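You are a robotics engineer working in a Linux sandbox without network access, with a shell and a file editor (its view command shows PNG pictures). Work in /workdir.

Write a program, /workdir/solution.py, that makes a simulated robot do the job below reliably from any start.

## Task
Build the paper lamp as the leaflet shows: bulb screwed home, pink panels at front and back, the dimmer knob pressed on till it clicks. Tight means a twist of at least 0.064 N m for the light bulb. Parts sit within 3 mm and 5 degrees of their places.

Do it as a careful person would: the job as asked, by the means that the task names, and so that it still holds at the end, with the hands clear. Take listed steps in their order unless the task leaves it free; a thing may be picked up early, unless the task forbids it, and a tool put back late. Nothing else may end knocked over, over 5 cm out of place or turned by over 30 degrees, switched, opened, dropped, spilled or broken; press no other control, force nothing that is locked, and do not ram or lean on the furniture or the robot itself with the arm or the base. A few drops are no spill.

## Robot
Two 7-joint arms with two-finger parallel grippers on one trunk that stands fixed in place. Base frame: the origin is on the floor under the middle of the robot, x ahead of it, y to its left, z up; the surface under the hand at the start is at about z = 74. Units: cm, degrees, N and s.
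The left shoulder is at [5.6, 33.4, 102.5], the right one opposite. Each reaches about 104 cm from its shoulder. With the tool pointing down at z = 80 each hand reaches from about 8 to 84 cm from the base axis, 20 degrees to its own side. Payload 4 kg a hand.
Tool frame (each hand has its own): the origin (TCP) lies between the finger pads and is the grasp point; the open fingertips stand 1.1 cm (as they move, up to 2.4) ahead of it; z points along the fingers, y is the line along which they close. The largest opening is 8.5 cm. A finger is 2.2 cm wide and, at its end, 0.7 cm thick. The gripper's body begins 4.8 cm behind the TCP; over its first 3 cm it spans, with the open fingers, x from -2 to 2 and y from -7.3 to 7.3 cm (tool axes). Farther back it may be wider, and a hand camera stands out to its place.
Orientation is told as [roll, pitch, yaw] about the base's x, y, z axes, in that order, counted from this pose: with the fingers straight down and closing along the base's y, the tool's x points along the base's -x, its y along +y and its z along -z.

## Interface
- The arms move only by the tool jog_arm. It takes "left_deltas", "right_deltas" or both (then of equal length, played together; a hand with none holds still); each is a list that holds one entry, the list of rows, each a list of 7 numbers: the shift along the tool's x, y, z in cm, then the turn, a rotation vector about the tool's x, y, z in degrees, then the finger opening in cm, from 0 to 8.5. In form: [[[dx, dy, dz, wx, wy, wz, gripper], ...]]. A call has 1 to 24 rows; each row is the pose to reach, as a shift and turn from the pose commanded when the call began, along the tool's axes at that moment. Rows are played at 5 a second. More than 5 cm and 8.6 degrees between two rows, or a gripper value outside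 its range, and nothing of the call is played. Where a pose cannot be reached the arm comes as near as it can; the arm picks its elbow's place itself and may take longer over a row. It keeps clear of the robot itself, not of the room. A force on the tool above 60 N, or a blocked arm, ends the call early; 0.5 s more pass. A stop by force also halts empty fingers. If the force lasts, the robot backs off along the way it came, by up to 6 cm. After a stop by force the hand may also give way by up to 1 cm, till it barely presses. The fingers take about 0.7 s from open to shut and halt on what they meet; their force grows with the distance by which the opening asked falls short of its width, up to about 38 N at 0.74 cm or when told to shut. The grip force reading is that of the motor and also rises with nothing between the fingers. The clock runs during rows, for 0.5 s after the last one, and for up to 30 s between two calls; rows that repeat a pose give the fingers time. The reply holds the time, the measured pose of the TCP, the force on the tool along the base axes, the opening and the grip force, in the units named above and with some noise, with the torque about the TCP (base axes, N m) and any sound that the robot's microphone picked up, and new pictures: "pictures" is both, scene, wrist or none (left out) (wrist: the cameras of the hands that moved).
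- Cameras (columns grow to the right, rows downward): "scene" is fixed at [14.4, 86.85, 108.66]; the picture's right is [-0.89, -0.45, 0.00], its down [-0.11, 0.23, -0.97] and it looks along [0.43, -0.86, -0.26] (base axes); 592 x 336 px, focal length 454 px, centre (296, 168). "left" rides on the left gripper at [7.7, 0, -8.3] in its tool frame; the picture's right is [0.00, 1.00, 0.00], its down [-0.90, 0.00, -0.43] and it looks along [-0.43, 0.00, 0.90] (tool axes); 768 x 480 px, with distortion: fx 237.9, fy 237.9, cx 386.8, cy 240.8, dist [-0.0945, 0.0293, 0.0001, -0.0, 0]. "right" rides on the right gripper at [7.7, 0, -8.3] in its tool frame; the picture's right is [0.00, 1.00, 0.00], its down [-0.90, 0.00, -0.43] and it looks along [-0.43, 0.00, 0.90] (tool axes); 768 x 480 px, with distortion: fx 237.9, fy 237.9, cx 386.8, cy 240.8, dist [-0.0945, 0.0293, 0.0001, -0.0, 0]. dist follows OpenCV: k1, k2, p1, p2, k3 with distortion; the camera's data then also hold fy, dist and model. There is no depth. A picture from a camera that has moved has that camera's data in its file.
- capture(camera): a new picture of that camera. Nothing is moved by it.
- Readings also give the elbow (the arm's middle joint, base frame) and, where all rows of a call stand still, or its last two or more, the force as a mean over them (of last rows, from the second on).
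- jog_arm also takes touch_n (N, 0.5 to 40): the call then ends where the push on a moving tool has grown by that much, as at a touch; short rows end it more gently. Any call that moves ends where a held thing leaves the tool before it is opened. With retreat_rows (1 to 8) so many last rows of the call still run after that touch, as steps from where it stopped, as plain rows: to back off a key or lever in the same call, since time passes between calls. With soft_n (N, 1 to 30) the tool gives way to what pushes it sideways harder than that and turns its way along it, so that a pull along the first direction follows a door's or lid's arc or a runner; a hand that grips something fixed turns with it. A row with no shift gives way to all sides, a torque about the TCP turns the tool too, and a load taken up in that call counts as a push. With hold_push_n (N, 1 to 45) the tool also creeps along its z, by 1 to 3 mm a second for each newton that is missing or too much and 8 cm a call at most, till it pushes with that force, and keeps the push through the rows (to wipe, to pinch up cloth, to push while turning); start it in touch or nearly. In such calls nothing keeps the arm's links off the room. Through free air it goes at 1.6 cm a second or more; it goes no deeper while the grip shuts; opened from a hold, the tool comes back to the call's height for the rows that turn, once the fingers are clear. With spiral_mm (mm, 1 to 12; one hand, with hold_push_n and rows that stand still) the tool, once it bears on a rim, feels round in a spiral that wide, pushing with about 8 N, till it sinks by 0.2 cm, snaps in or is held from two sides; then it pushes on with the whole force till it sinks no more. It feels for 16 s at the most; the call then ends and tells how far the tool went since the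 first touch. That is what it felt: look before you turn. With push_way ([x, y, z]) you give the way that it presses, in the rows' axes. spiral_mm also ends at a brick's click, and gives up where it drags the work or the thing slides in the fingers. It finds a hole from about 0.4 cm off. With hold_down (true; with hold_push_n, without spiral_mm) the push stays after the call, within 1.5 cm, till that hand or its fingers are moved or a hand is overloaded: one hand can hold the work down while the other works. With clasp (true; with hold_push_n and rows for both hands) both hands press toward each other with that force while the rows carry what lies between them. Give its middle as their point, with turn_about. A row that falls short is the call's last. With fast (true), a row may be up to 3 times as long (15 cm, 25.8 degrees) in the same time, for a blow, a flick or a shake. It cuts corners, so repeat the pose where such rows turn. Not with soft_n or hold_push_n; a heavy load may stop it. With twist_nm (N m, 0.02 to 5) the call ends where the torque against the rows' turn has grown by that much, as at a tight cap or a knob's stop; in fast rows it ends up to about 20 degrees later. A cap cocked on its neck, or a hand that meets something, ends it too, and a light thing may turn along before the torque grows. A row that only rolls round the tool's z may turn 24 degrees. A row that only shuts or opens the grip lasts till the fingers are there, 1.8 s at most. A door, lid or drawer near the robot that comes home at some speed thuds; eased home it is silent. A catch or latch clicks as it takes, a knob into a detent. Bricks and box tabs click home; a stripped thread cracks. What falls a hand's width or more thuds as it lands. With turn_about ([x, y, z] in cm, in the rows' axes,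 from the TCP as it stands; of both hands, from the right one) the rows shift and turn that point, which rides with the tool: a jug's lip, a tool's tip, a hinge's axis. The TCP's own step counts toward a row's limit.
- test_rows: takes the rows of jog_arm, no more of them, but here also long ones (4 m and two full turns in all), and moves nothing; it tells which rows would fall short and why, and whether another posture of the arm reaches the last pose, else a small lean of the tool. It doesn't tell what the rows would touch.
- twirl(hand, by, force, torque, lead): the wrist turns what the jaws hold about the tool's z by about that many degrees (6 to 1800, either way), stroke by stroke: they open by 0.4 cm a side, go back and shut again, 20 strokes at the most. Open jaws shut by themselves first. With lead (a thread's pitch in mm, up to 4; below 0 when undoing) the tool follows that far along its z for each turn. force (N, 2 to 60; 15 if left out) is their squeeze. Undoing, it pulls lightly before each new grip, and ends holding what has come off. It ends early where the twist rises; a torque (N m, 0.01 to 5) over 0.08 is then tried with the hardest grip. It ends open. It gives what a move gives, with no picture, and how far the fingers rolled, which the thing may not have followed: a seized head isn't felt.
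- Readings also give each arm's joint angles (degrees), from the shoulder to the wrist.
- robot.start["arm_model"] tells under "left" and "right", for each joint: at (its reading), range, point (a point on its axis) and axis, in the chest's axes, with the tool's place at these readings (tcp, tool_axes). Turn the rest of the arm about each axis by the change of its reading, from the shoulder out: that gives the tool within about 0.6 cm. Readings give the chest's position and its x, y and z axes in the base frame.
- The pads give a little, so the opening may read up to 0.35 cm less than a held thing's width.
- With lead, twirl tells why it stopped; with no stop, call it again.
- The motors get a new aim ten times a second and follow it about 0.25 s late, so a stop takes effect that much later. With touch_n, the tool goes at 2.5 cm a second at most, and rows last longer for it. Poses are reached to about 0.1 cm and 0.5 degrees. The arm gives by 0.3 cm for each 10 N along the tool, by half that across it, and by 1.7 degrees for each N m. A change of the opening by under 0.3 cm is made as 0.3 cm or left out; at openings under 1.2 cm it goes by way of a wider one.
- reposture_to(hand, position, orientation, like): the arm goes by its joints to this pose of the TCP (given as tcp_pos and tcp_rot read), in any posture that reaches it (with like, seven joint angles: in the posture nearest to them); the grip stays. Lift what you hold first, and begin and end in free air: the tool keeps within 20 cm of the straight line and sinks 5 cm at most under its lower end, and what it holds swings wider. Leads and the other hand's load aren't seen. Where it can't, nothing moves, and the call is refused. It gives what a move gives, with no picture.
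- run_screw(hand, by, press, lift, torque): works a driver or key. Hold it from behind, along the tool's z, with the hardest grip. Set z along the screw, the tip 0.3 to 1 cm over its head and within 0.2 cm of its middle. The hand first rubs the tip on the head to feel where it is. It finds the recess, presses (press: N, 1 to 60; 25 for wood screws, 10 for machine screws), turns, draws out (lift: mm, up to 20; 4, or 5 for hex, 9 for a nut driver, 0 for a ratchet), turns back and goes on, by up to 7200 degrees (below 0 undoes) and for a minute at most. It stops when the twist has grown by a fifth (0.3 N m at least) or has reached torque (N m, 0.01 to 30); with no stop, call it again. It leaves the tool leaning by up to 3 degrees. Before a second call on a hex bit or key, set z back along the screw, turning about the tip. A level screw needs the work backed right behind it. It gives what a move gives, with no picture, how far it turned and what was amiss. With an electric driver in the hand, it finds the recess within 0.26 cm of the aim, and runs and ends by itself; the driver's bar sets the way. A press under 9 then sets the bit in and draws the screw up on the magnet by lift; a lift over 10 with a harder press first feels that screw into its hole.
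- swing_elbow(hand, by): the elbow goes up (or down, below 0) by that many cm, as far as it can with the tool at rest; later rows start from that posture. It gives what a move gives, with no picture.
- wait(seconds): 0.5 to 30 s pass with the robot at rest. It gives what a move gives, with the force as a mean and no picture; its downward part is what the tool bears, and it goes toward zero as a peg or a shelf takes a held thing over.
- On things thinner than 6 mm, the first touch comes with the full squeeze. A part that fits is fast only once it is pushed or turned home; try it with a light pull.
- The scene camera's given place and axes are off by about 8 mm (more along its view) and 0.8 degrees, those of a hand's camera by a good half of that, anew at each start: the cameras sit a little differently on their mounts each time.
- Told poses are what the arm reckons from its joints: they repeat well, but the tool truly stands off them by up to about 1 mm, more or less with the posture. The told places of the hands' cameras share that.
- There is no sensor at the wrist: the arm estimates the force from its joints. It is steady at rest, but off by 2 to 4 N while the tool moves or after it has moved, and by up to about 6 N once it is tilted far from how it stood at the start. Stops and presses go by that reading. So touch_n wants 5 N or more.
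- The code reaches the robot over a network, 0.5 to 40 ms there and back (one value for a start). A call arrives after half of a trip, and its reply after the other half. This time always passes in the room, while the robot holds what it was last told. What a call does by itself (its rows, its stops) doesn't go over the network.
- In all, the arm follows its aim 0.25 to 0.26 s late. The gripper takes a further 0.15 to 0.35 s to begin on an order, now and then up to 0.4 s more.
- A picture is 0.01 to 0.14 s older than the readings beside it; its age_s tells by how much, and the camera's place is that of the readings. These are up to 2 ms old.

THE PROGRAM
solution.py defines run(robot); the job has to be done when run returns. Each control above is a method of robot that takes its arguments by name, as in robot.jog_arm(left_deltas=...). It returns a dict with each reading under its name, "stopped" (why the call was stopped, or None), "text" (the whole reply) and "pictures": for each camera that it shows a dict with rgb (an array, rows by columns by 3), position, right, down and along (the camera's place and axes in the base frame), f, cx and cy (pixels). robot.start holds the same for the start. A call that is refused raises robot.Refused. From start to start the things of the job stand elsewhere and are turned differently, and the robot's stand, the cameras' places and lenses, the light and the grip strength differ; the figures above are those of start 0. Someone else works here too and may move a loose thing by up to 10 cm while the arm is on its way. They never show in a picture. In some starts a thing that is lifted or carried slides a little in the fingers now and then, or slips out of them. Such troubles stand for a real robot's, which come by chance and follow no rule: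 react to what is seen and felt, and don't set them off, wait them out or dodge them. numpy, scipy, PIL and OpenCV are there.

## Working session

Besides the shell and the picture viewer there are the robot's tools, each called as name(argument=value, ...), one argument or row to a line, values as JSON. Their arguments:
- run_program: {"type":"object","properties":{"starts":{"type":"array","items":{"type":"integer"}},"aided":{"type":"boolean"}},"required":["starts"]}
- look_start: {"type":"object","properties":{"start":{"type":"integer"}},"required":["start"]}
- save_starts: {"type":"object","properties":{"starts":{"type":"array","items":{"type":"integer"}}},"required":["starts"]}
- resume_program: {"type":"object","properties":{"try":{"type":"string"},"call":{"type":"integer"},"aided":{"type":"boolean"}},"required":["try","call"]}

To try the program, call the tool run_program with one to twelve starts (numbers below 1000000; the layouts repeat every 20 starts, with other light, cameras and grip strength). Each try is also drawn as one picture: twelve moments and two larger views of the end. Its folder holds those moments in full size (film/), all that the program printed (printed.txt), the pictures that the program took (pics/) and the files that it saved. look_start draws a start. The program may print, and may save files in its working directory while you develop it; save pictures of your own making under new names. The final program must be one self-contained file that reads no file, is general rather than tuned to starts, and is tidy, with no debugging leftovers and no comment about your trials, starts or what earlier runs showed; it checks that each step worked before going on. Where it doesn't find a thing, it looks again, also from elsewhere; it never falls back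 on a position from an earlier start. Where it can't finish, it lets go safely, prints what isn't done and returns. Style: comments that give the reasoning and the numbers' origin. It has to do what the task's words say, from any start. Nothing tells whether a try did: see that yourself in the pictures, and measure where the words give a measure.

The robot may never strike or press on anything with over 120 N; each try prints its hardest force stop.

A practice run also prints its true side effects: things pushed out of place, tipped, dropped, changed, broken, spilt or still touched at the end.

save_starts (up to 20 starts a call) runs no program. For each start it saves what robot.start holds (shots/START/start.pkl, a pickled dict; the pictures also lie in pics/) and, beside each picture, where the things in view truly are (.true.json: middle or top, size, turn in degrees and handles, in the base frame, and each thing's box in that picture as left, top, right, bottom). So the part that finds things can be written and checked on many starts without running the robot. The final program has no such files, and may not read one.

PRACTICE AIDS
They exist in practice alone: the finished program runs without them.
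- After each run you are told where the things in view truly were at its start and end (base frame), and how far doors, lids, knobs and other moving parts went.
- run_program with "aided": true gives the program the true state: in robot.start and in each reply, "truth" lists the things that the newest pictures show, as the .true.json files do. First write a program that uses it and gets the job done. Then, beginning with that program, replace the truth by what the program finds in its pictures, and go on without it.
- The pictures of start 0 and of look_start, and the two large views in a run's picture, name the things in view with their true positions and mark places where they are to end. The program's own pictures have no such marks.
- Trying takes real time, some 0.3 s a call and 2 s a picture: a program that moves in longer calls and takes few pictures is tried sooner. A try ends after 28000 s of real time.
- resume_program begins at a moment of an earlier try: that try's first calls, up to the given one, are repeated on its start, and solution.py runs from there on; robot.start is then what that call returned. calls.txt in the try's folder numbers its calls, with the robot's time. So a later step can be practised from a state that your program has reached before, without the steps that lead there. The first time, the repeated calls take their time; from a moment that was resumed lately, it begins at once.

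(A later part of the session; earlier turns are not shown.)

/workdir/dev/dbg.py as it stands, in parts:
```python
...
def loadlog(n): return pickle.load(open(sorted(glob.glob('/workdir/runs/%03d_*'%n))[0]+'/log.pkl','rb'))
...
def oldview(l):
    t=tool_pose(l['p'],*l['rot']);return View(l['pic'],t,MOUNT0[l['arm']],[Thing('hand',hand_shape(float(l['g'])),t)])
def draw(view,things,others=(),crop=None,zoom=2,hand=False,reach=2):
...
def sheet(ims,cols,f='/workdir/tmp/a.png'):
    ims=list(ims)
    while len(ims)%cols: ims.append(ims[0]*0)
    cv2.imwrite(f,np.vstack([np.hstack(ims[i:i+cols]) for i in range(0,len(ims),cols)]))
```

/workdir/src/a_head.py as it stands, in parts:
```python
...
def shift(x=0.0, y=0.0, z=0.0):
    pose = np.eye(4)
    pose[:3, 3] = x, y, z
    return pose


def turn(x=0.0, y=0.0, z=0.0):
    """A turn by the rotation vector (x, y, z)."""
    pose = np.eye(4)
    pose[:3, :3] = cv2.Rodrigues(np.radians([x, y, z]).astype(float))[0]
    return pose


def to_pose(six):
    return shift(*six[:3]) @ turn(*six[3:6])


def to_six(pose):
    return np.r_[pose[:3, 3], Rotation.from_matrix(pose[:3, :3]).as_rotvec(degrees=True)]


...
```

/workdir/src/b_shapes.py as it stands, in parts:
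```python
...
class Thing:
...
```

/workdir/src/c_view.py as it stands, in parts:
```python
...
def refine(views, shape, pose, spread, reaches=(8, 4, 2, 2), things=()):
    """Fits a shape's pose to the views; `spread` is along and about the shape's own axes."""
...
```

```bash
cd /workdir; cat src/c_view.py; cat dev/dbg.py; cat dev/base.py
```

```text
# --------------------------------------------------------------------------------- seeing

def ramp(value, zero, one):
    return np.clip((value - zero) / (one - zero), 0, 1)


def sample(image, pixels):
    pixels = np.atleast_2d(pixels.astype(np.float32).T).T.reshape(-1, pixels.shape[-2], 2)
    values = cv2.remap(image, pixels[..., 0], pixels[..., 1], cv2.INTER_LINEAR,
                       borderMode=cv2.BORDER_REPLICATE)
    return values


def materials(rgb):
    """How much each pixel looks like each material, from 0 to 1.

    Colours are taken as log ratios to the green table in the same picture, which removes the
    camera's cast and exposure. As (redder, bluer, brighter) the kit's materials lie at: dark
    wood (0.5, -0.1, -0.6), light wood (0.38, -0.16, 0.2), white (0.24, 0.14, 0.5), brass
    (0.5, -1.0, -0.3), pink (0.64, 0.22, -0.1), and the black gripper at (0.24, 0.12, -1.1).
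    """
    logs = np.log(cv2.GaussianBlur(rgb, (0, 0), 0.8) + 4)
    logs[..., 0] -= logs[..., 1]
    logs[..., 2] -= logs[..., 1]
    table = (logs[..., 0] < -0.1) & (logs[..., 2] < 0) & (logs[..., 1] > 4)
    usual = (-0.23, 4.85, -0.19)
    logs -= np.median(logs[table], axis=0) if table.sum() > 2000 else usual
    red, bright, blue = np.moveaxis(logs.astype(np.float32), -1, 0)
    wood = ramp(red, 0.24, 0.33) * ramp(blue, -0.7, -0.5)
    return {"table": ramp(red, 0.18, 0.1) * ramp(blue, -0.45, -0.3),
            "dark": wood * ramp(bright - 2.5 * (red - 0.4) - 2 * np.maximum(blue, 0), -0.15, -0.4),
            "light": wood * ramp(bright - 2.5 * (red - 0.4), -0.55, -0.3) * ramp(blue, 0.02, -0.06),
            "white": ramp(red, 0.08, 0.16) * ramp(red, 0.4, 0.32) * ramp(blue, -0.08, 0.0)
            * ramp(bright, -0.5, -0.1),
            "brass": ramp(red, 0.1, 0.25) * ramp(blue, -0.4, -0.6),
            "pink": ramp(red, 0.45, 0.55) * ramp(blue, 0.0, 0.1) * ramp(bright, -0.9, -0.6)}


class View:
    """One picture of a hand's camera, with the tool's pose and the hands that show in it."""

    def __init__(self, picture, tool, mount, hands):
        self.lens = picture["f"], picture["cx"], picture["cy"], picture["dist"]
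        self.tool, self.pose, self.hands = tool, tool @ mount, hands
        self.rgb = picture["rgb"].astype(np.float32)
        self.looks = materials(self.rgb)

    def pixels(self, points):
        """Projects points that are given in the camera's frame."""
        f, cx, cy, (k1, k2, p1, p2, k3) = self.lens
        depth = np.maximum(points[..., 2], 0.01)
        x, y = points[..., 0] / depth, points[..., 1] / depth
        r = x * x + y * y
        scale = 1 + r * (k1 + r * (k2 + r * k3))
        return np.stack([f * (x * scale + 2 * p1 * x * y + p2 * (r + 2 * x * x)) + cx,
                         f * (y * scale + p1 * (r + 2 * y * y) + 2 * p2 * x * y) + cy], -1)

    def shows(self, points, things=()):
        """Which points lie in the picture and are hidden by neither a hand nor the things."""
        u, v = self.pixels(carry(inv(self.pose), points)).T
        seen = (np.minimum(u, v) > 5) & (u < self.rgb.shape[1] - 6) & (v < self.rgb.shape[0] - 6)
        for thing in (*self.hands, *things):
            back = inv(thing.pose)
            eye, targets = carry(back, self.pose[:3, 3]), carry(back, points[seen])
            to_middle = thing.shape.middle - eye
            near = norm(np.cross(unit(targets - eye), to_middle), axis=1) < thing.shape.radius
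            if near.any():
                seen[np.flatnonzero(seen)[near]] = ~thing.shape.blocks(eye, targets[near])
        return seen

    def share(self, material, points, things=()):
        """The share of the visible points that show the material (nan if none is visible)."""
        points = points[self.shows(points, things)]
        if not len(points):
            return np.nan
        return sample(self.looks[material], self.pixels(carry(inv(self.pose), points))).mean()

    def match(self, shape, placed, reach, things):
        """Looks for the shape's edges within `reach` pixels of where they would be with the
        shape `placed` in the camera's frame. Gives the model points, the pixels found, the
        edges' normals in the picture, and how many samples were looked for."""
        points, tangents, out, darker, material = shape.edges(inv(placed)[:3, 3])
        world = self.pose @ placed
        seen = self.shows(carry(world, points + 0.06 * out), things)
        pixels = self.pixels(carry(placed, points))
        along = self.pixels(carry(placed, points + 0.01 * tangents)) - pixels
        seen &= norm(along, axis=1) > 0.01          # not an edge that is seen end on
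        if not seen.any():
            return points[seen], pixels[seen], pixels[seen], 0
        points, out, darker, material = points[seen], out[seen], darker[seen], material[seen]
        pixels, along = pixels[seen], unit(along[seen])
        across = along[:, ::-1] * (-1, 1)
        outward = self.pixels(carry(placed, points + 0.01 * out)) - pixels
        across *= np.where((across * outward).sum(1) < 0, -1, 1)[:, None]

        steps = np.arange(-reach - 3, reach + 3.1, 0.5)
        lines = pixels[:, None] + steps[None, :, None] * across[:, None]
        colour = sum(sample(self.rgb, lines + k * along[:, None]) for k in (-1, 0, 1)) / 3
        slope = 2 * gaussian_filter1d(colour, 1.3, axis=1, order=1)
        strength = norm(slope, axis=2)
        like = np.zeros_like(strength)
        for name in set(material):
            like[material == name] = sample(self.looks[name], lines[material == name])
        # The right edge is a near, strong one that has the part's material on its inner side.
        worth = np.sqrt(strength) * (0.2 + np.roll(like, 4, 1)) * (1.3 - np.roll(like, -4, 1) * 0.7)
        worth *= np.exp(-0.5 * (steps / reach) ** 2) * (np.abs(steps) <= reach)
        worth *= (strength > np.roll(strength, 1, 1)) & (strength >= np.roll(strength, -1, 1))
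        worth *= (strength > 2.5) & (~darker[:, None] | (slope.sum(2) < 0))
        rows, best = np.arange(len(points)), np.maximum(worth.argmax(1), 1)
        before, peak, after = (strength[rows, best + k] for k in (-1, 0, 1))
        offset = steps[best] + 0.25 * (before - after) / np.minimum(before - 2 * peak + after, -1e-6)
        good = worth[rows, best] > 0
        return points[good], (pixels + offset[:, None] * across)[good], across[good], len(points)


def align(pairs, place, spread, reaches, things=()):
    """Fits unknowns so that the edges of shapes fall on those in the pictures.

    `pairs` lists (view, shape); place(x) gives each shape's pose in its view's camera frame;
    `spread` is how far each unknown is expected to lie from zero. Returns the unknowns and the
    support: the share of the expected edges that were found within a pixel of the fit.
    """
    x, spread = np.zeros(len(spread)), np.array(spread, float)
    for reach in reaches:
        found = [view.match(shape, placed, reach, things)
                 for (view, shape), placed in zip(pairs, place(x))]

        def misses(guess):
            return np.concatenate([
                ((view.pixels(carry(placed, points)) - pixels) * across).sum(1)
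                for (view, _), placed, (points, pixels, across, _) in zip(pairs, place(guess), found)])

        miss = misses(x)
        slopes = np.stack([(misses(x + step) - miss) / 1e-3 for step in 1e-3 * np.eye(len(x))], 1)
        step = np.zeros(len(x))
        for scale in np.geomspace(reach, max(0.4, reach / 5), 8):
            # Cauchy weights that narrow step by step, so that foreign edges lose their pull.
            weights = 2 / (1 + ((miss + slopes @ step) / scale) ** 2) / max(1, reach / 3)
            normal = slopes.T @ (slopes * weights[:, None]) + np.diag(spread ** -2.0)
            step = -np.linalg.solve(normal, slopes.T @ (weights * miss) + x / spread ** 2)
        x = x + step
    expected = sum(count for *_, count in found)
    return x, (np.abs(misses(x)) < 1).sum() / max(expected, 15)


def refine(views, shape, pose, spread, reaches=(8, 4, 2, 2), things=()):
    """Fits a shape's pose to the views; `spread` is along and about the shape's own axes."""
    backs = [inv(view.pose) @ pose for view in views]
    x, support = align([(view, shape) for view in views],
                       lambda six: [back @ to_pose(six) for back in backs],
                       np.maximum(spread, 1e-4), reaches, things)
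    return pose @ to_pose(x), support


import sys,pickle,glob,os
src=''.join(open(f).read() for f in sorted(glob.glob('/workdir/src/[a-z]_*.py')))
exec(compile(src,'lib','exec'))
np.set_printoptions(precision=2,suppress=True,linewidth=200)
def loadlog(n): return pickle.load(open(sorted(glob.glob('/workdir/runs/%03d_*'%n))[0]+'/log.pkl','rb'))
MOUNT0={'right':to_pose([7.782,0.036,-8.304,-20.32,-19.898,88.581]),'left':to_pose([7.965,0.49,-8.278,-20.879,-19.613,88.282])}
def oldview(l):
    t=tool_pose(l['p'],*l['rot']);return View(l['pic'],t,MOUNT0[l['arm']],[Thing('hand',hand_shape(float(l['g'])),t)])
def draw(view,things,others=(),crop=None,zoom=2,hand=False,reach=2):
    im=cv2.resize(np.clip(255*(view.rgb[...,::-1]/255)**.8,0,255).astype(np.uint8),None,fx=zoom,fy=zoom,interpolation=cv2.INTER_CUBIC)
    allp=[]
    def dot(p,c):
        for q in p:
            if abs(q).max()<5000: cv2.circle(im,(int((q[0]+.5)*zoom*16-8),int((q[1]+.5)*zoom*16-8)),16,c,-1,cv2.LINE_AA,4)
    for t in things:
        placed=inv(view.pose)@t.pose
        pts,_,out,_,_=t.shape.edges(inv(placed)[:3,3]);oth=[o for o in list(others)+list(things) if o is not t]
        ok=view.shows(carry(t.pose,pts+.06*out),oth);p=view.pixels(carry(placed,pts[ok]));dot(p,(0,0,255));allp.append(p)
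        if reach: dot(view.match(t.shape,placed,reach,oth)[1],(0,255,255))
    if hand:
        for h in view.hands:
            for s in h.shape.solids:
                s2=Solid(s.corners,.15);P=carry(inv(view.pose)@h.pose,s2.points);dot(view.pixels(P[P[:,2]>1]),(255,255,0))
    if crop:
        p=np.vstack(allp);c=((p.min(0)+p.max(0))/2*zoom).astype(int) if len(p) else np.array([384,240])*zoom
        w,h=crop;x0=int(np.clip(c[0]-w//2,0,im.shape[1]-w));y0=int(np.clip(c[1]-h//2,0,im.shape[0]-h));im=im[y0:y0+h,x0:x0+w]
    return im[::-1,::-1].copy()
def sheet(ims,cols,f='/workdir/tmp/a.png'):
    ims=list(ims)
    while len(ims)%cols: ims.append(ims[0]*0)
    cv2.imwrite(f,np.vstack([np.hstack(ims[i:i+cols]) for i in range(0,len(ims),cols)]))
import numpy as np, cv2, pickle
from scipy.spatial.transform import Rotation as Rot
R0=np.diag([-1.,1.,-1.])
def rpy2R(rpy): return Rot.from_euler('xyz',rpy,degrees=True).as_matrix()@R0
def R2rpy(R): return Rot.from_matrix(R@R0).as_euler('xyz',degrees=True)
class Arm:
    def __init__(s,robot,name,shared):
        s.r=robot;s.n=name;s.sh=shared;s.g=min(8.5,shared['last'][name+'_opening'])
    def __getitem__(s,k): return np.array(s.sh['last'][s.n+'_'+k])
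    @property
    def p(s): return s['tcp_pos']
    @property
    def R(s): return rpy2R(s['tcp_rot'])
    def jog(s,rows,**k):
        o=s.r.jog_arm(**{s.n+'_deltas':[[[float(x) for x in r] for r in rows]]},**k); s.sh['last']=o; return o
    def go(s,p=None,rpy=None,g=None,step=4.0,hold=0,**k):
        p=s.p if p is None else np.array(p,float)
        R=s.R if rpy is None else rpy2R(rpy)
        if g is not None: s.g=g
        while True:
            d=s.R.T@(p-s.p); w=Rot.from_matrix(s.R.T@R).as_rotvec(degrees=True)
            n=int(max(1,np.ceil(np.linalg.norm(d)/step),np.ceil(np.linalg.norm(w)/8)))
            rows=[list(d*i/n)+list(w*i/n)+[s.g] for i in range(1,n+1)]
            rows+=[rows[-1]]*hold
            o=s.jog(rows[:24],**k)
            if len(rows)<=24 or o['stopped']: return o
    def cap(s):
        o=s.r.capture(camera=s.n); return o
np.set_printoptions(precision=2,suppress=True,linewidth=200)
def setup(robot):
    global sh,L,Rr,log,ROB
    ROB=robot;sh={'last':robot.start};L=Arm(robot,'left',sh);Rr=Arm(robot,'right',sh);log=[]
def st(a,tag): print(tag,a.p,a['tcp_rot'],'q',a['joint angles'].round().astype(int),'g',a['opening'],a['grip_force'],'F',a['force'],'T',a['wrist_torque'],[l[:150] for l in sh['last']['text'].split('\n') if not l.startswith(('left_','right_','chest','time_s','left j','right j'))])
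def shot(a,tag=''):
    c=a.cap()
    log.append(dict(tag=tag,arm=a.n,p=a.p,rot=a['tcp_rot'],q=a['joint angles'],g=a['opening'],pic=c['pictures'][a.n],truth=c.get('truth'),state={k:v for k,v in sh['last'].items() if k!='pictures'}))
    print('  shot',len(log)-1,tag); pickle.dump(log,open('log.pkl','wb'))
def grip(a,g): a.g=g; a.jog([[0]*6+[g]]*2); st(a,'grip')
def tr(name): print('   truth',[(t['centre'],t['yaw'],t['tilt']) for t in sh['last'].get('truth',[]) if name in t['name']])
def flip():
    for a,p,like in((Rr,[45,-22,104],[-20,33,-55,88,-150,-78,-38]),(L,[45,25,104],[-37,39,-66,83,-145,-80,-30])):
        sh['last']=ROB.reposture_to(hand=a.n,position=p,orientation=[0,0,0],like=like)
def fine(a,p,rpy=None):
    for i in range(4):
        a.go(p,rpy)
        if np.linalg.norm(a.p-p)<.05: break
```

```bash
cd /workdir; cat > dev/t2.py <<'EOF'
exec(open('/workdir/dev/dbg.py').read())
log=loadlog(3)
for i,l in enumerate(log): print(i,l['tag'],l['arm'],l['p'],l['rot'],l['g'])
import json
for t in log[0]['truth'] or []: print(t)
print(log[0]['pic'].keys())
EOF
python3 dev/t2.py | cut -c1-420; ls shots/0/pics; python3 -c "
import json
d=json.load(open('/workdir/shots/0/pics/000_scene.true.json'))
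for t in (d if isinstance(d,list) else d['things']): print(t)
" | cut -c1-400
```

```text
0 plinth right [57.93 -5.12 91.95] [0. 0. 0.] 8.53
1 plinth right [58.01 -4.92 84.02] [0. 0. 0.] 8.53
2 plinth right [56.03 -5.04 88.06] [ 0.  -0.3 44.9] 8.53
3 plinth right [56.01 -5.03 87.99] [ 0.  -0.1 68.6] 8.53
4 plinth right [56.01 -4.98 88.04] [ -0.2  -0.2 -29.8] 8.53
5 plinth right [55.98 -4.98 88.03] [25.3  0.2  0.1] 8.53
6 plinth right [55.98 -5.04 87.98] [-25.2  -0.2   0.3] 8.53
7 plinth right [56.03 -5.   87.93] [  0.  -29.8  -0.1] 8.53
8 plinth right [59.94 -4.97 88.01] [ 0.  19.9 -0.2] 8.53
9 plinth right [66.01 -4.96 81.04] [0.1 0.  0. ] 8.53
10 plinth right [66.02 -5.04 84.03] [0.1 0.  0. ] 8.53
11 plinth right [57.02 -5.02 82.98] [-0.2  0.1  0. ] 8.53
12 plinth right [53.96 -4.99 78.96] [-0.2  0.1  0. ] 8.53
13 plinth right [53.01 -4.99 80.01] [  0.5 -35.    0. ] 8.53
14 panels right [ 66.09 -35.94  92.99] [ 0.   0.3 -6.8] 8.53
15 panels right [ 72.01 -36.02  92.93] [ 0.  -0.3 -7.2] 8.53
16 panels right [ 59.95 -36.06  93.07] [ -0.2 -29.9  -6.7] 8.53
17 panels right [ 62.97 -24.98  93.04] [  0.  -29.8 -96.9] 8.53
18 panels right [ 63.03 -22.01  93.  ] [  0.1 -45.1 -97.4] 8.53
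19 plinth left [57.93 -5.11 92.03] [0.  0.1 0. ] 8.53
20 plinth left [56.01 -4.98 88.  ] [ -0.1  -0.1 -45.3] 8.53
21 plinth left [55.95 -5.02 88.07] [23.8  0.2 -2. ] 8.53
22 plinth left [55.99 -5.03 88.07] [22.2 -1.7 -2. ] 8.53
23 left left [74.59 23.64 96.37] [-0.1 -0.1 -1.9] 8.53
24 left left [70.02 25.25 94.98] [-0.1  0.  -1.8] 8.53
25 left left [65.97 25.38 92.98] [  0.1 -40.1  -2.3] 8.53
26 left left [66.05 22.68 90.98] [ -0.5 -59.9  -1.4] 8.53
27 left left [61.94 22.67 85.02] [  0.3 -40.1  -2.3] 8.53
28 left left [63.99 10.03 80.03] [-0.1 -9.8 -2.1] 8.53
29 left left [61.99 11.46 81.03] [-0.1 -0.2  0.1] 8.53
30 left left [55.03 11.51 81.  ] [  0.  -19.8   0. ] 8.53
31 left left [49.99 16.06 83.95] [ 0.1 -0.1 -0.1] 8.53
32 left left [49.93 15.96 80.07] [ 0.1 -0.1 -0.1] 8.53
33 left left [49.92 37.97 81.97] [ 0.1 -0.1 -0.1] 8.53
34 left left [44.05 38.02 81.98] [ -0.1 -29.8   0.2] 8.53
{'name': 'grooved post', 'centre': [70.1, 30.5, 83.2], 'size': [2.0, 2.0, 17.2], 'yaw': -92.0, 'tilt': 0, 'foot_top_z': [74.6, 91.8]}
{'name': 'grooved post', 'centre': [69.9, 25.3, 83.2], 'size': [2.0, 2.0, 17.2], 'yaw': -92.0, 'tilt': 0, 'foot_top_z': [74.6, 91.8]}
{'name': 'grooved post', 'centre': [69.7, 20.1, 83.2], 'size': [2.0, 2.0, 17.2], 'yaw': -92.0, 'tilt': 0, 'foot_top_z': [74.6, 91.8]}
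{'name': 'grooved post', 'centre': [69.5, 14.9, 83.2], 'size': [2.0, 2.0, 17.2], 'yaw': -92.0, 'tilt': 0, 'foot_top_z': [74.6, 91.8]}
{'name': 'pink lamp panel', 'centre': [64.8, -29.5, 81.5], 'size': [9.3, 0.4, 13.9], 'yaw': -7.0, 'tilt': 2, 'foot_top_z': [74.6, 88.5]}
{'name': 'white lamp panel', 'centre': [64.2, -34.5, 81.5], 'size': [9.3, 0.4, 13.9], 'yaw': -7.0, 'tilt': 2, 'foot_top_z': [74.6, 88.5]}
{'name': 'pink lamp panel', 'centre': [63.6, -39.0, 81.5], 'size': [9.3, 0.4, 13.9], 'yaw': -7.0, 'tilt': 2, 'foot_top_z': [74.6, 88.5]}
{'name': 'white lamp panel', 'centre': [62.9, -44.0, 81.5], 'size': [9.3, 0.4, 13.9], 'yaw': -7.0, 'tilt': 2, 'foot_top_z': [74.6, 88.5]}
{'name': 'top frame', 'centre': [44.3, 16.4, 74.6], 'size': [13.2, 13.2, 1.2], 'yaw': 113.0, 'tilt': 0, 'foot_top_z': [74.0, 75.2]}
{'name': 'lamp lid', 'centre': [45.6, 38.5, 75.6], 'size': [9.0, 9.0, 3.3], 'yaw': -13.0, 'tilt': 0, 'foot_top_z': [74.0, 77.3]}
{'name': 'light bulb', 'centre': [57.0, 11.5, 75.4], 'size': [3.5, 3.5, 6.4], 'yaw': -174.0, 'tilt': 78, 'foot_top_z': [72.8, 78.0]}
{'name': 'dimmer knob', 'centre': [61.0, -22.2, 74.8], 'size': [2.6, 2.6, 1.7], 'yaw': -132.0, 'tilt': 0, 'foot_top_z': [74.0, 75.7]}
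{'name': 'lamp plinth', 'centre': [55.9, -5.0, 76.2], 'size': [15.0, 19.0, 4.4], 'yaw': -90.0, 'tilt': 0, 'foot_top_z': [74.0, 78.4]}
{'name': 'post holder', 'centre': [69.7, 20.0, 75.1], 'size': [26.0, 7.0, 2.2], 'yaw': -92.0, 'tilt': 0, 'foot_top_z': [74.0, 76.2]}
{'name': 'lamp leaflet', 'centre': [90.2, -0.5, 87.3], 'size': [42.0, 19.3, 26.5], 'yaw': -95.0, 'tilt': 0, 'foot_top_z': [74.0, 100.5]}
{'name': 'panel holder', 'centre': [63.9, -36.8, 75.3], 'size': [20.0, 11.2, 2.6], 'yaw': -97.0, 'tilt': 0, 'foot_top_z': [74.0, 76.6]}
dict_keys(['position', 'right', 'down', 'along', 'f', 'cx', 'cy', 'fy', 'dist', 'model', 'age_s', 'rgb'])
000_left.json
000_left.png
000_left.true.json
000_right.json
000_right.png
000_right.true.json
000_scene.json
000_scene.png
000_scene.true.json
{'name': 'grooved post', 'centre': [70.1, 30.5, 83.2], 'size': [2.0, 2.0, 17.2], 'yaw': -92.0, 'tilt': 0, 'foot_top_z': [74.6, 91.8], 'box': [145, 149, 169, 238]}
{'name': 'grooved post', 'centre': [69.9, 25.3, 83.2], 'size': [2.0, 2.0, 17.2], 'yaw': -92.0, 'tilt': 0, 'foot_top_z': [74.6, 91.8], 'box': [167, 143, 188, 228]}
{'name': 'grooved post', 'centre': [69.7, 20.1, 83.2], 'size': [2.0, 2.0, 17.2], 'yaw': -92.0, 'tilt': 0, 'foot_top_z': [74.6, 91.8], 'box': [187, 138, 206, 218]}
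{'name': 'grooved post', 'centre': [69.5, 14.9, 83.2], 'size': [2.0, 2.0, 17.2], 'yaw': -92.0, 'tilt': 0, 'foot_top_z': [74.6, 91.8], 'box': [205, 134, 222, 210]}
{'name': 'pink lamp panel', 'centre': [64.8, -29.5, 81.5], 'size': [9.3, 0.4, 13.9], 'yaw': -7.0, 'tilt': 2, 'foot_top_z': [74.6, 88.5], 'box': [308, 118, 337, 163]}
{'name': 'white lamp panel', 'centre': [64.2, -34.5, 81.5], 'size': [9.3, 0.4, 13.9], 'yaw': -7.0, 'tilt': 2, 'foot_top_z': [74.6, 88.5], 'box': [317, 116, 346, 159]}
{'name': 'pink lamp panel', 'centre': [63.6, -39.0, 81.5], 'size': [9.3, 0.4, 13.9], 'yaw': -7.0, 'tilt': 2, 'foot_top_z': [74.6, 88.5], 'box': [325, 114, 353, 156]}
{'name': 'white lamp panel', 'centre': [62.9, -44.0, 81.5], 'size': [9.3, 0.4, 13.9], 'yaw': -7.0, 'tilt': 2, 'foot_top_z': [74.6, 88.5], 'box': [333, 112, 360, 153]}
{'name': 'top frame', 'centre': [44.3, 16.4, 74.6], 'size': [13.2, 13.2, 1.2], 'yaw': 113.0, 'tilt': 0, 'foot_top_z': [74.0, 75.2], 'box': [285, 222, 364, 259]}
{'name': 'lamp lid', 'centre': [45.6, 38.5, 75.6], 'size': [9.0, 9.0, 3.3], 'yaw': -13.0, 'tilt': 0, 'foot_top_z': [74.0, 77.3], 'box': [209, 272, 299, 322]}
{'name': 'light bulb', 'centre': [57.0, 11.5, 75.4], 'size': [3.5, 3.5, 6.4], 'yaw': -174.0, 'tilt': 78, 'foot_top_z': [72.8, 78.0], 'box': [261, 206, 292, 223]}
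{'name': 'dimmer knob', 'centre': [61.0, -22.2, 74.8], 'size': [2.6, 2.6, 1.7], 'yaw': -132.0, 'tilt': 0, 'foot_top_z': [74.0, 75.7], 'box': [319, 170, 329, 179]}
{'name': 'lamp plinth', 'centre': [55.9, -5.0, 76.2], 'size': [15.0, 19.0, 4.4], 'yaw': -90.0, 'tilt': 0, 'foot_top_z': [74.0, 78.4], 'box': [263, 175, 365, 214]}
{'name': 'post holder', 'centre': [69.7, 20.0, 75.1], 'size': [26.0, 7.0, 2.2], 'yaw': -92.0, 'tilt': 0, 'foot_top_z': [74.0, 76.2], 'box': [136, 195, 251, 256]}
```

```bash
cd /workdir; cat > dev/t3.py <<'EOF'
exec(open('/workdir/dev/dbg.py').read())
import time
log=loadlog(3)
V={}
def v(i):
    if i not in V: V[i]=oldview(log[i])
    return V[i]
rng=np.random.default_rng(0)
W={'plinth':Thing('plinth',PLINTH,shift(57.9,-5,76.6)),
'holder':Thing('holder',HOLDER,shift(69.7,20,76.2)@turn(z=-92)),
'rack':Thing('rack',RACK,shift(63.9,-36.8,76.6)@turn(z=-97)),
'frame':Thing('frame',FRAME,shift(44.3,16.4,74)@turn(z=113)),
'lid':Thing('lid',LID,shift(45.6,38.5,74.6)@turn(z=-13)),
'knob':Thing('knob',KNOB,shift(61,-22.2,74)),
}
for k,(x,y) in enumerate([(70.1,30.5),(69.9,25.3),(69.7,20.1),(69.5,14.9)]): W['post%d'%k]=Thing('post',POST,shift(x,y,76.2)@turn(z=-92))
for k,(x,y) in enumerate([(64.8,-29.5),(64.2,-34.5),(63.6,-39),(62.9,-44)]): W['panel%d'%k]=Thing('panel',PANEL,shift(x,y,81.55)@turn(z=-7)@turn(x=2*(1 if k%2 else -1)*-1)@shift(z=-6.95))
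def test(name,idx,spread,pert,n=3,reaches=(8,4,2,2)):
    t=W[name];oth=[o for o in W.values() if o is not t];ims=[]
    for i in idx:
        res=[];t0=time.time()
        for k in range(n):
            p0=t.pose@to_pose(rng.normal(size=6)*pert)
            p,s=refine([v(i)],t.shape,p0,spread,reaches,things=oth);res.append(np.r_[to_six(inv(t.pose)@p),s])
        res=np.array(res);print(name,i,np.median(res,0),'spread',np.ptp(res,axis=0)[[0,1,2,5]],'%.2fs'%((time.time()-t0)/n))
        ims.append(draw(v(i),[Thing('',t.shape,p)],oth,crop=(640,480),zoom=3))
    return ims
if __name__=='__main__':
    ims=test('plinth',[0,1,2,5,7,8,19,20,21],[1,1,.1,.2,.2,5],np.array([.3,.3,0,0,0,2]))
    sheet(ims[:6],3)
EOF
python3 dev/t3.py
```

```text
plinth 0 [ 0.02 -0.05 -0.08  0.02 -0.01  0.06  0.99] spread [0. 0. 0. 0.] 0.04s
plinth 1 [-0.01 -0.03 -0.05  0.15 -0.02  0.06  0.99] spread [0. 0. 0. 0.] 0.03s
plinth 2 [ 0.02 -0.02 -0.05 -0.07  0.03 -0.02  0.99] spread [0. 0. 0. 0.] 0.03s
plinth 5 [ 0.02 -0.03 -0.09 -0.04 -0.01 -0.01  0.99] spread [0. 0. 0. 0.] 0.03s
plinth 7 [ 0.02 -0.04 -0.03 -0.07 -0.05  0.02  1.  ] spread [0. 0. 0. 0.] 0.03s
plinth 8 [-0.02 -0.06 -0.06  0.01 -0.05 -0.01  0.99] spread [0. 0. 0. 0.] 0.03s
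plinth 19 [-0.03 -0.04  0.01  0.06  0.   -0.03  0.99] spread [0. 0. 0. 0.] 0.03s
plinth 20 [-0.01 -0.03  0.    0.02 -0.17  0.1   0.99] spread [0. 0. 0. 0.] 0.03s
plinth 21 [-0.04 -0.07  0.01 -0.01 -0.07 -0.08  0.97] spread [0.   0.   0.   0.01] 0.03s
```

View /workdir/tmp/a.png

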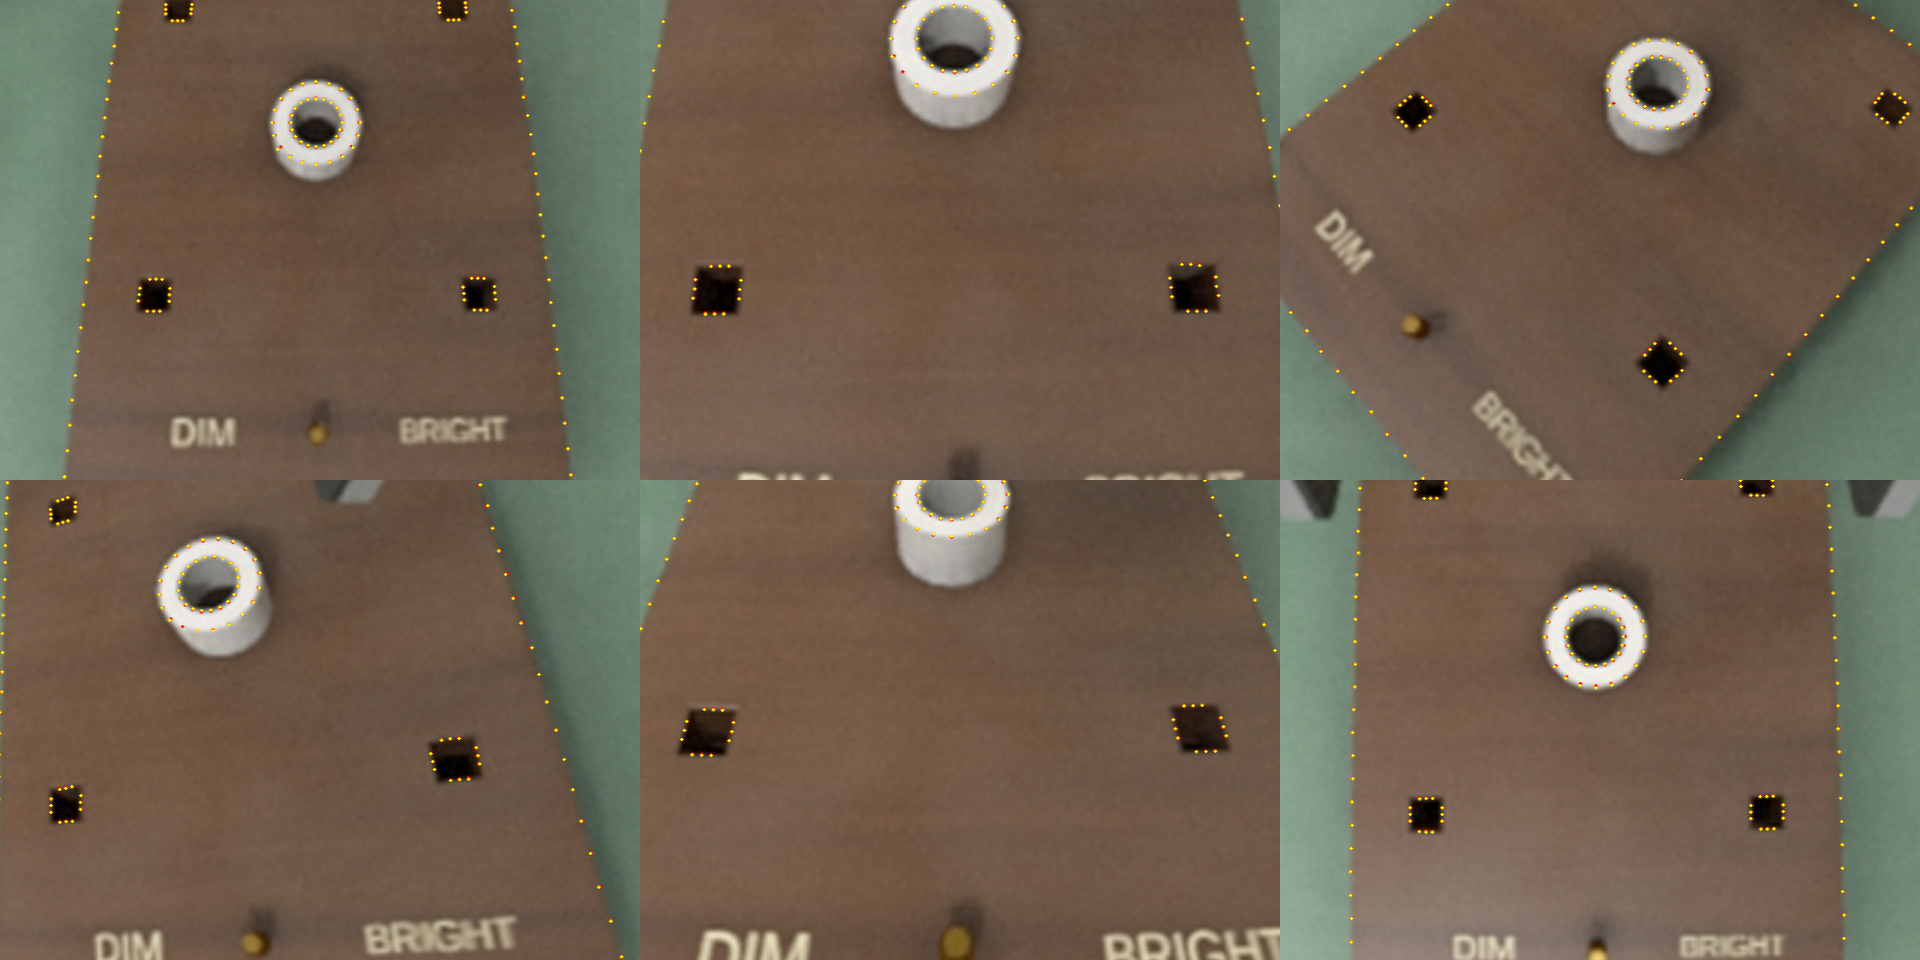

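```bash
cd /workdir; cat > dev/t4.py <<'EOF'
__name__='x'
exec(open('/workdir/dev/t3.py').read())
P=np.array([.2,.2,0,0,0,2])
ims=[]
ims+=test('post1',[23,24,25,26],[.5,.5,.05,1,1,4],P*.6)[1:3]
ims+=test('post3',[0,19,24,25],[.5,.5,.05,1,1,4],P*.6)[3:]
ims+=test('panel1',[0,14,15,16,17,18],[.5,.5,.05,2,.3,3],P*.6)[1:5:3]
ims+=test('panel0',[0,14,15,16,17,18],[.5,.5,.05,2,.3,3],P*.6)[3:4]
ims+=test('frame',[19,31,32],[1,1,.1,.2,.2,5],P)[1:2]
ims+=test('lid',[33,34],[1,1,.1,.2,.2,5],P)[:1]
ims+=test('knob',[0,14,16,17],[1,1,.05,.1,.1,0],P)[1:2]
ims+=test('holder',[19,24,25],[1,1,.1,.2,.2,5],P)[1:2]
ims+=test('rack',[0,14,16],[1,1,.1,.2,.2,5],P)[1:2]
sheet(ims,4)
EOF
python3 dev/t4.py
```

```text
post1 23 [ 0.05  0.04 -0.02  0.21 -0.02 -0.05  1.  ] spread [0.01 0.01 0.   0.04] 0.02s
post1 24 [ 0.05  0.13 -0.02  0.38  0.03  0.05  0.93] spread [0.   0.01 0.   0.06] 0.02s
post1 25 [-0.07  0.17 -0.09  0.33  0.07  1.22  0.89] spread [0.   0.02 0.   0.19] 0.03s
post1 26 [-0.18  0.49 -0.02  0.1   0.06 -0.76  0.94] spread [0.   0.03 0.   0.06] 0.03s
post3 0 [-0.35  0.27 -0.   -0.15  0.02 -0.11  0.98] spread [0.08 0.06 0.   0.7 ] 0.03s
post3 19 [-0.35  0.25 -0.01 -0.06  0.08  0.24  0.95] spread [0.03 0.03 0.   0.11] 0.03s
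post3 24 [ 0.35  0.27 -0.05  0.79 -0.94  0.92  0.9 ] spread [0.03 0.02 0.   0.15] 0.02s
post3 25 [ 0.18  0.37 -0.08  0.17  0.03 -0.92  0.9 ] spread [0.02 0.02 0.   0.13] 0.02s
panel1 0 [-0.07  0.39 -0.02  2.21 -0.12 -2.13  0.96] spread [0.05 0.06 0.01 0.5 ] 0.01s
panel1 14 [ 0.14  0.85 -0.    5.37 -0.04 -0.35  0.98] spread [0.48 0.3  0.01 3.52] 0.03s
panel1 15 [-0.1   0.08 -0.01  2.19 -0.   -0.54  0.62] spread [0.58 0.13 0.01 1.41] 0.03s
panel1 16 [-0.16  0.42 -0.01  3.7   0.1  -0.1   0.99] spread [0.46 0.08 0.02 0.23] 0.03s
panel1 17 [-0.06 -0.23  0.01  0.74 -0.   -0.24  0.94] spread [0.   0.1  0.   0.51] 0.03s
panel1 18 [-0.03 -0.32 -0.    1.09 -0.01 -1.25  0.81] spread [0.   0.2  0.01 0.64] 0.03s
panel0 0 [-0.1   0.14 -0.03 -0.    0.14 -1.04  0.85] spread [0.06 0.02 0.03 1.23] 0.02s
panel0 14 [ 0.17 -0.03 -0.03 -0.13 -0.53 -0.22  0.91] spread [0.   0.01 0.   0.02] 0.02s
panel0 15 [ 0.03  0.03 -0.07  0.14  0.06 -0.35  0.94] spread [0. 0. 0. 0.] 0.02s
panel0 16 [-0.02 -0.07 -0.01 -0.13  0.03  0.13  0.83] spread [0.02 0.01 0.   0.1 ] 0.02s
panel0 17 [ 0.05 -0.2  -0.03 -0.71 -0.23 -0.17  0.94] spread [0.   0.01 0.   0.05] 0.02s
panel0 18 [-0.   -0.16 -0.01 -0.49 -0.15 -0.26  0.84] spread [0.   0.07 0.01 0.91] 0.02s
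frame 19 [ 0.04  0.05  0.08 -0.11 -0.12  0.12  1.  ] spread [0.   0.   0.   0.01] 0.02s
frame 31 [ 0.04  0.04 -0.02 -0.07 -0.04  0.19  0.98] spread [0. 0. 0. 0.] 0.03s
frame 32 [ 0.06  0.07  0.   -0.16 -0.05  0.2   0.99] spread [0. 0. 0. 0.] 0.03s
lid 33 [-0.07 -0.04  0.07  0.01  0.03  0.02  1.  ] spread [0. 0. 0. 0.] 0.03s
lid 34 [-0.09  0.06  0.03 -0.04  0.04  0.05  0.92] spread [0.   0.   0.   0.01] 0.03s
knob 0 [-0.02  0.03 -0.01  0.   -0.   -1.66  0.92] spread [0.   0.   0.   3.61] 0.01s
knob 14 [-0.03 -0.11 -0.01  0.   -0.    0.93  0.94] spread [0.01 0.   0.   5.39] 0.01s
knob 16 [-0.05 -0.07 -0.01 -0.   -0.    0.28  0.88] spread [0.   0.   0.   2.79] 0.01s
knob 17 [-0.04 -0.01 -0.02 -0.   -0.   -1.52  0.87] spread [0.   0.   0.   0.52] 0.01s
holder 19 [-0.12 -0.61  0.09  0.01  0.15  0.08  0.53] spread [0.09 0.63 0.09 7.06] 0.02s
holder 24 [-0.01 -0.12  0.02  0.04  0.02  0.71  0.78] spread [0.   0.   0.   0.02] 0.02s
holder 25 [-0.08 -0.07 -0.04  0.17  0.04  0.15  0.99] spread [0. 0. 0. 0.] 0.02s
rack 0 [-0.13 -0.05 -0.04  0.02  0.07 -0.49  0.96] spread [0.   0.   0.   0.01] 0.02s
rack 14 [-0.03 -0.03 -0.01  0.02  0.01 -0.42  1.  ] spread [0. 0. 0. 0.] 0.01s
rack 16 [-0.01 -0.04 -0.03 -0.01  0.   -0.33  0.98] spread [0.   0.   0.   0.01] 0.01s
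```

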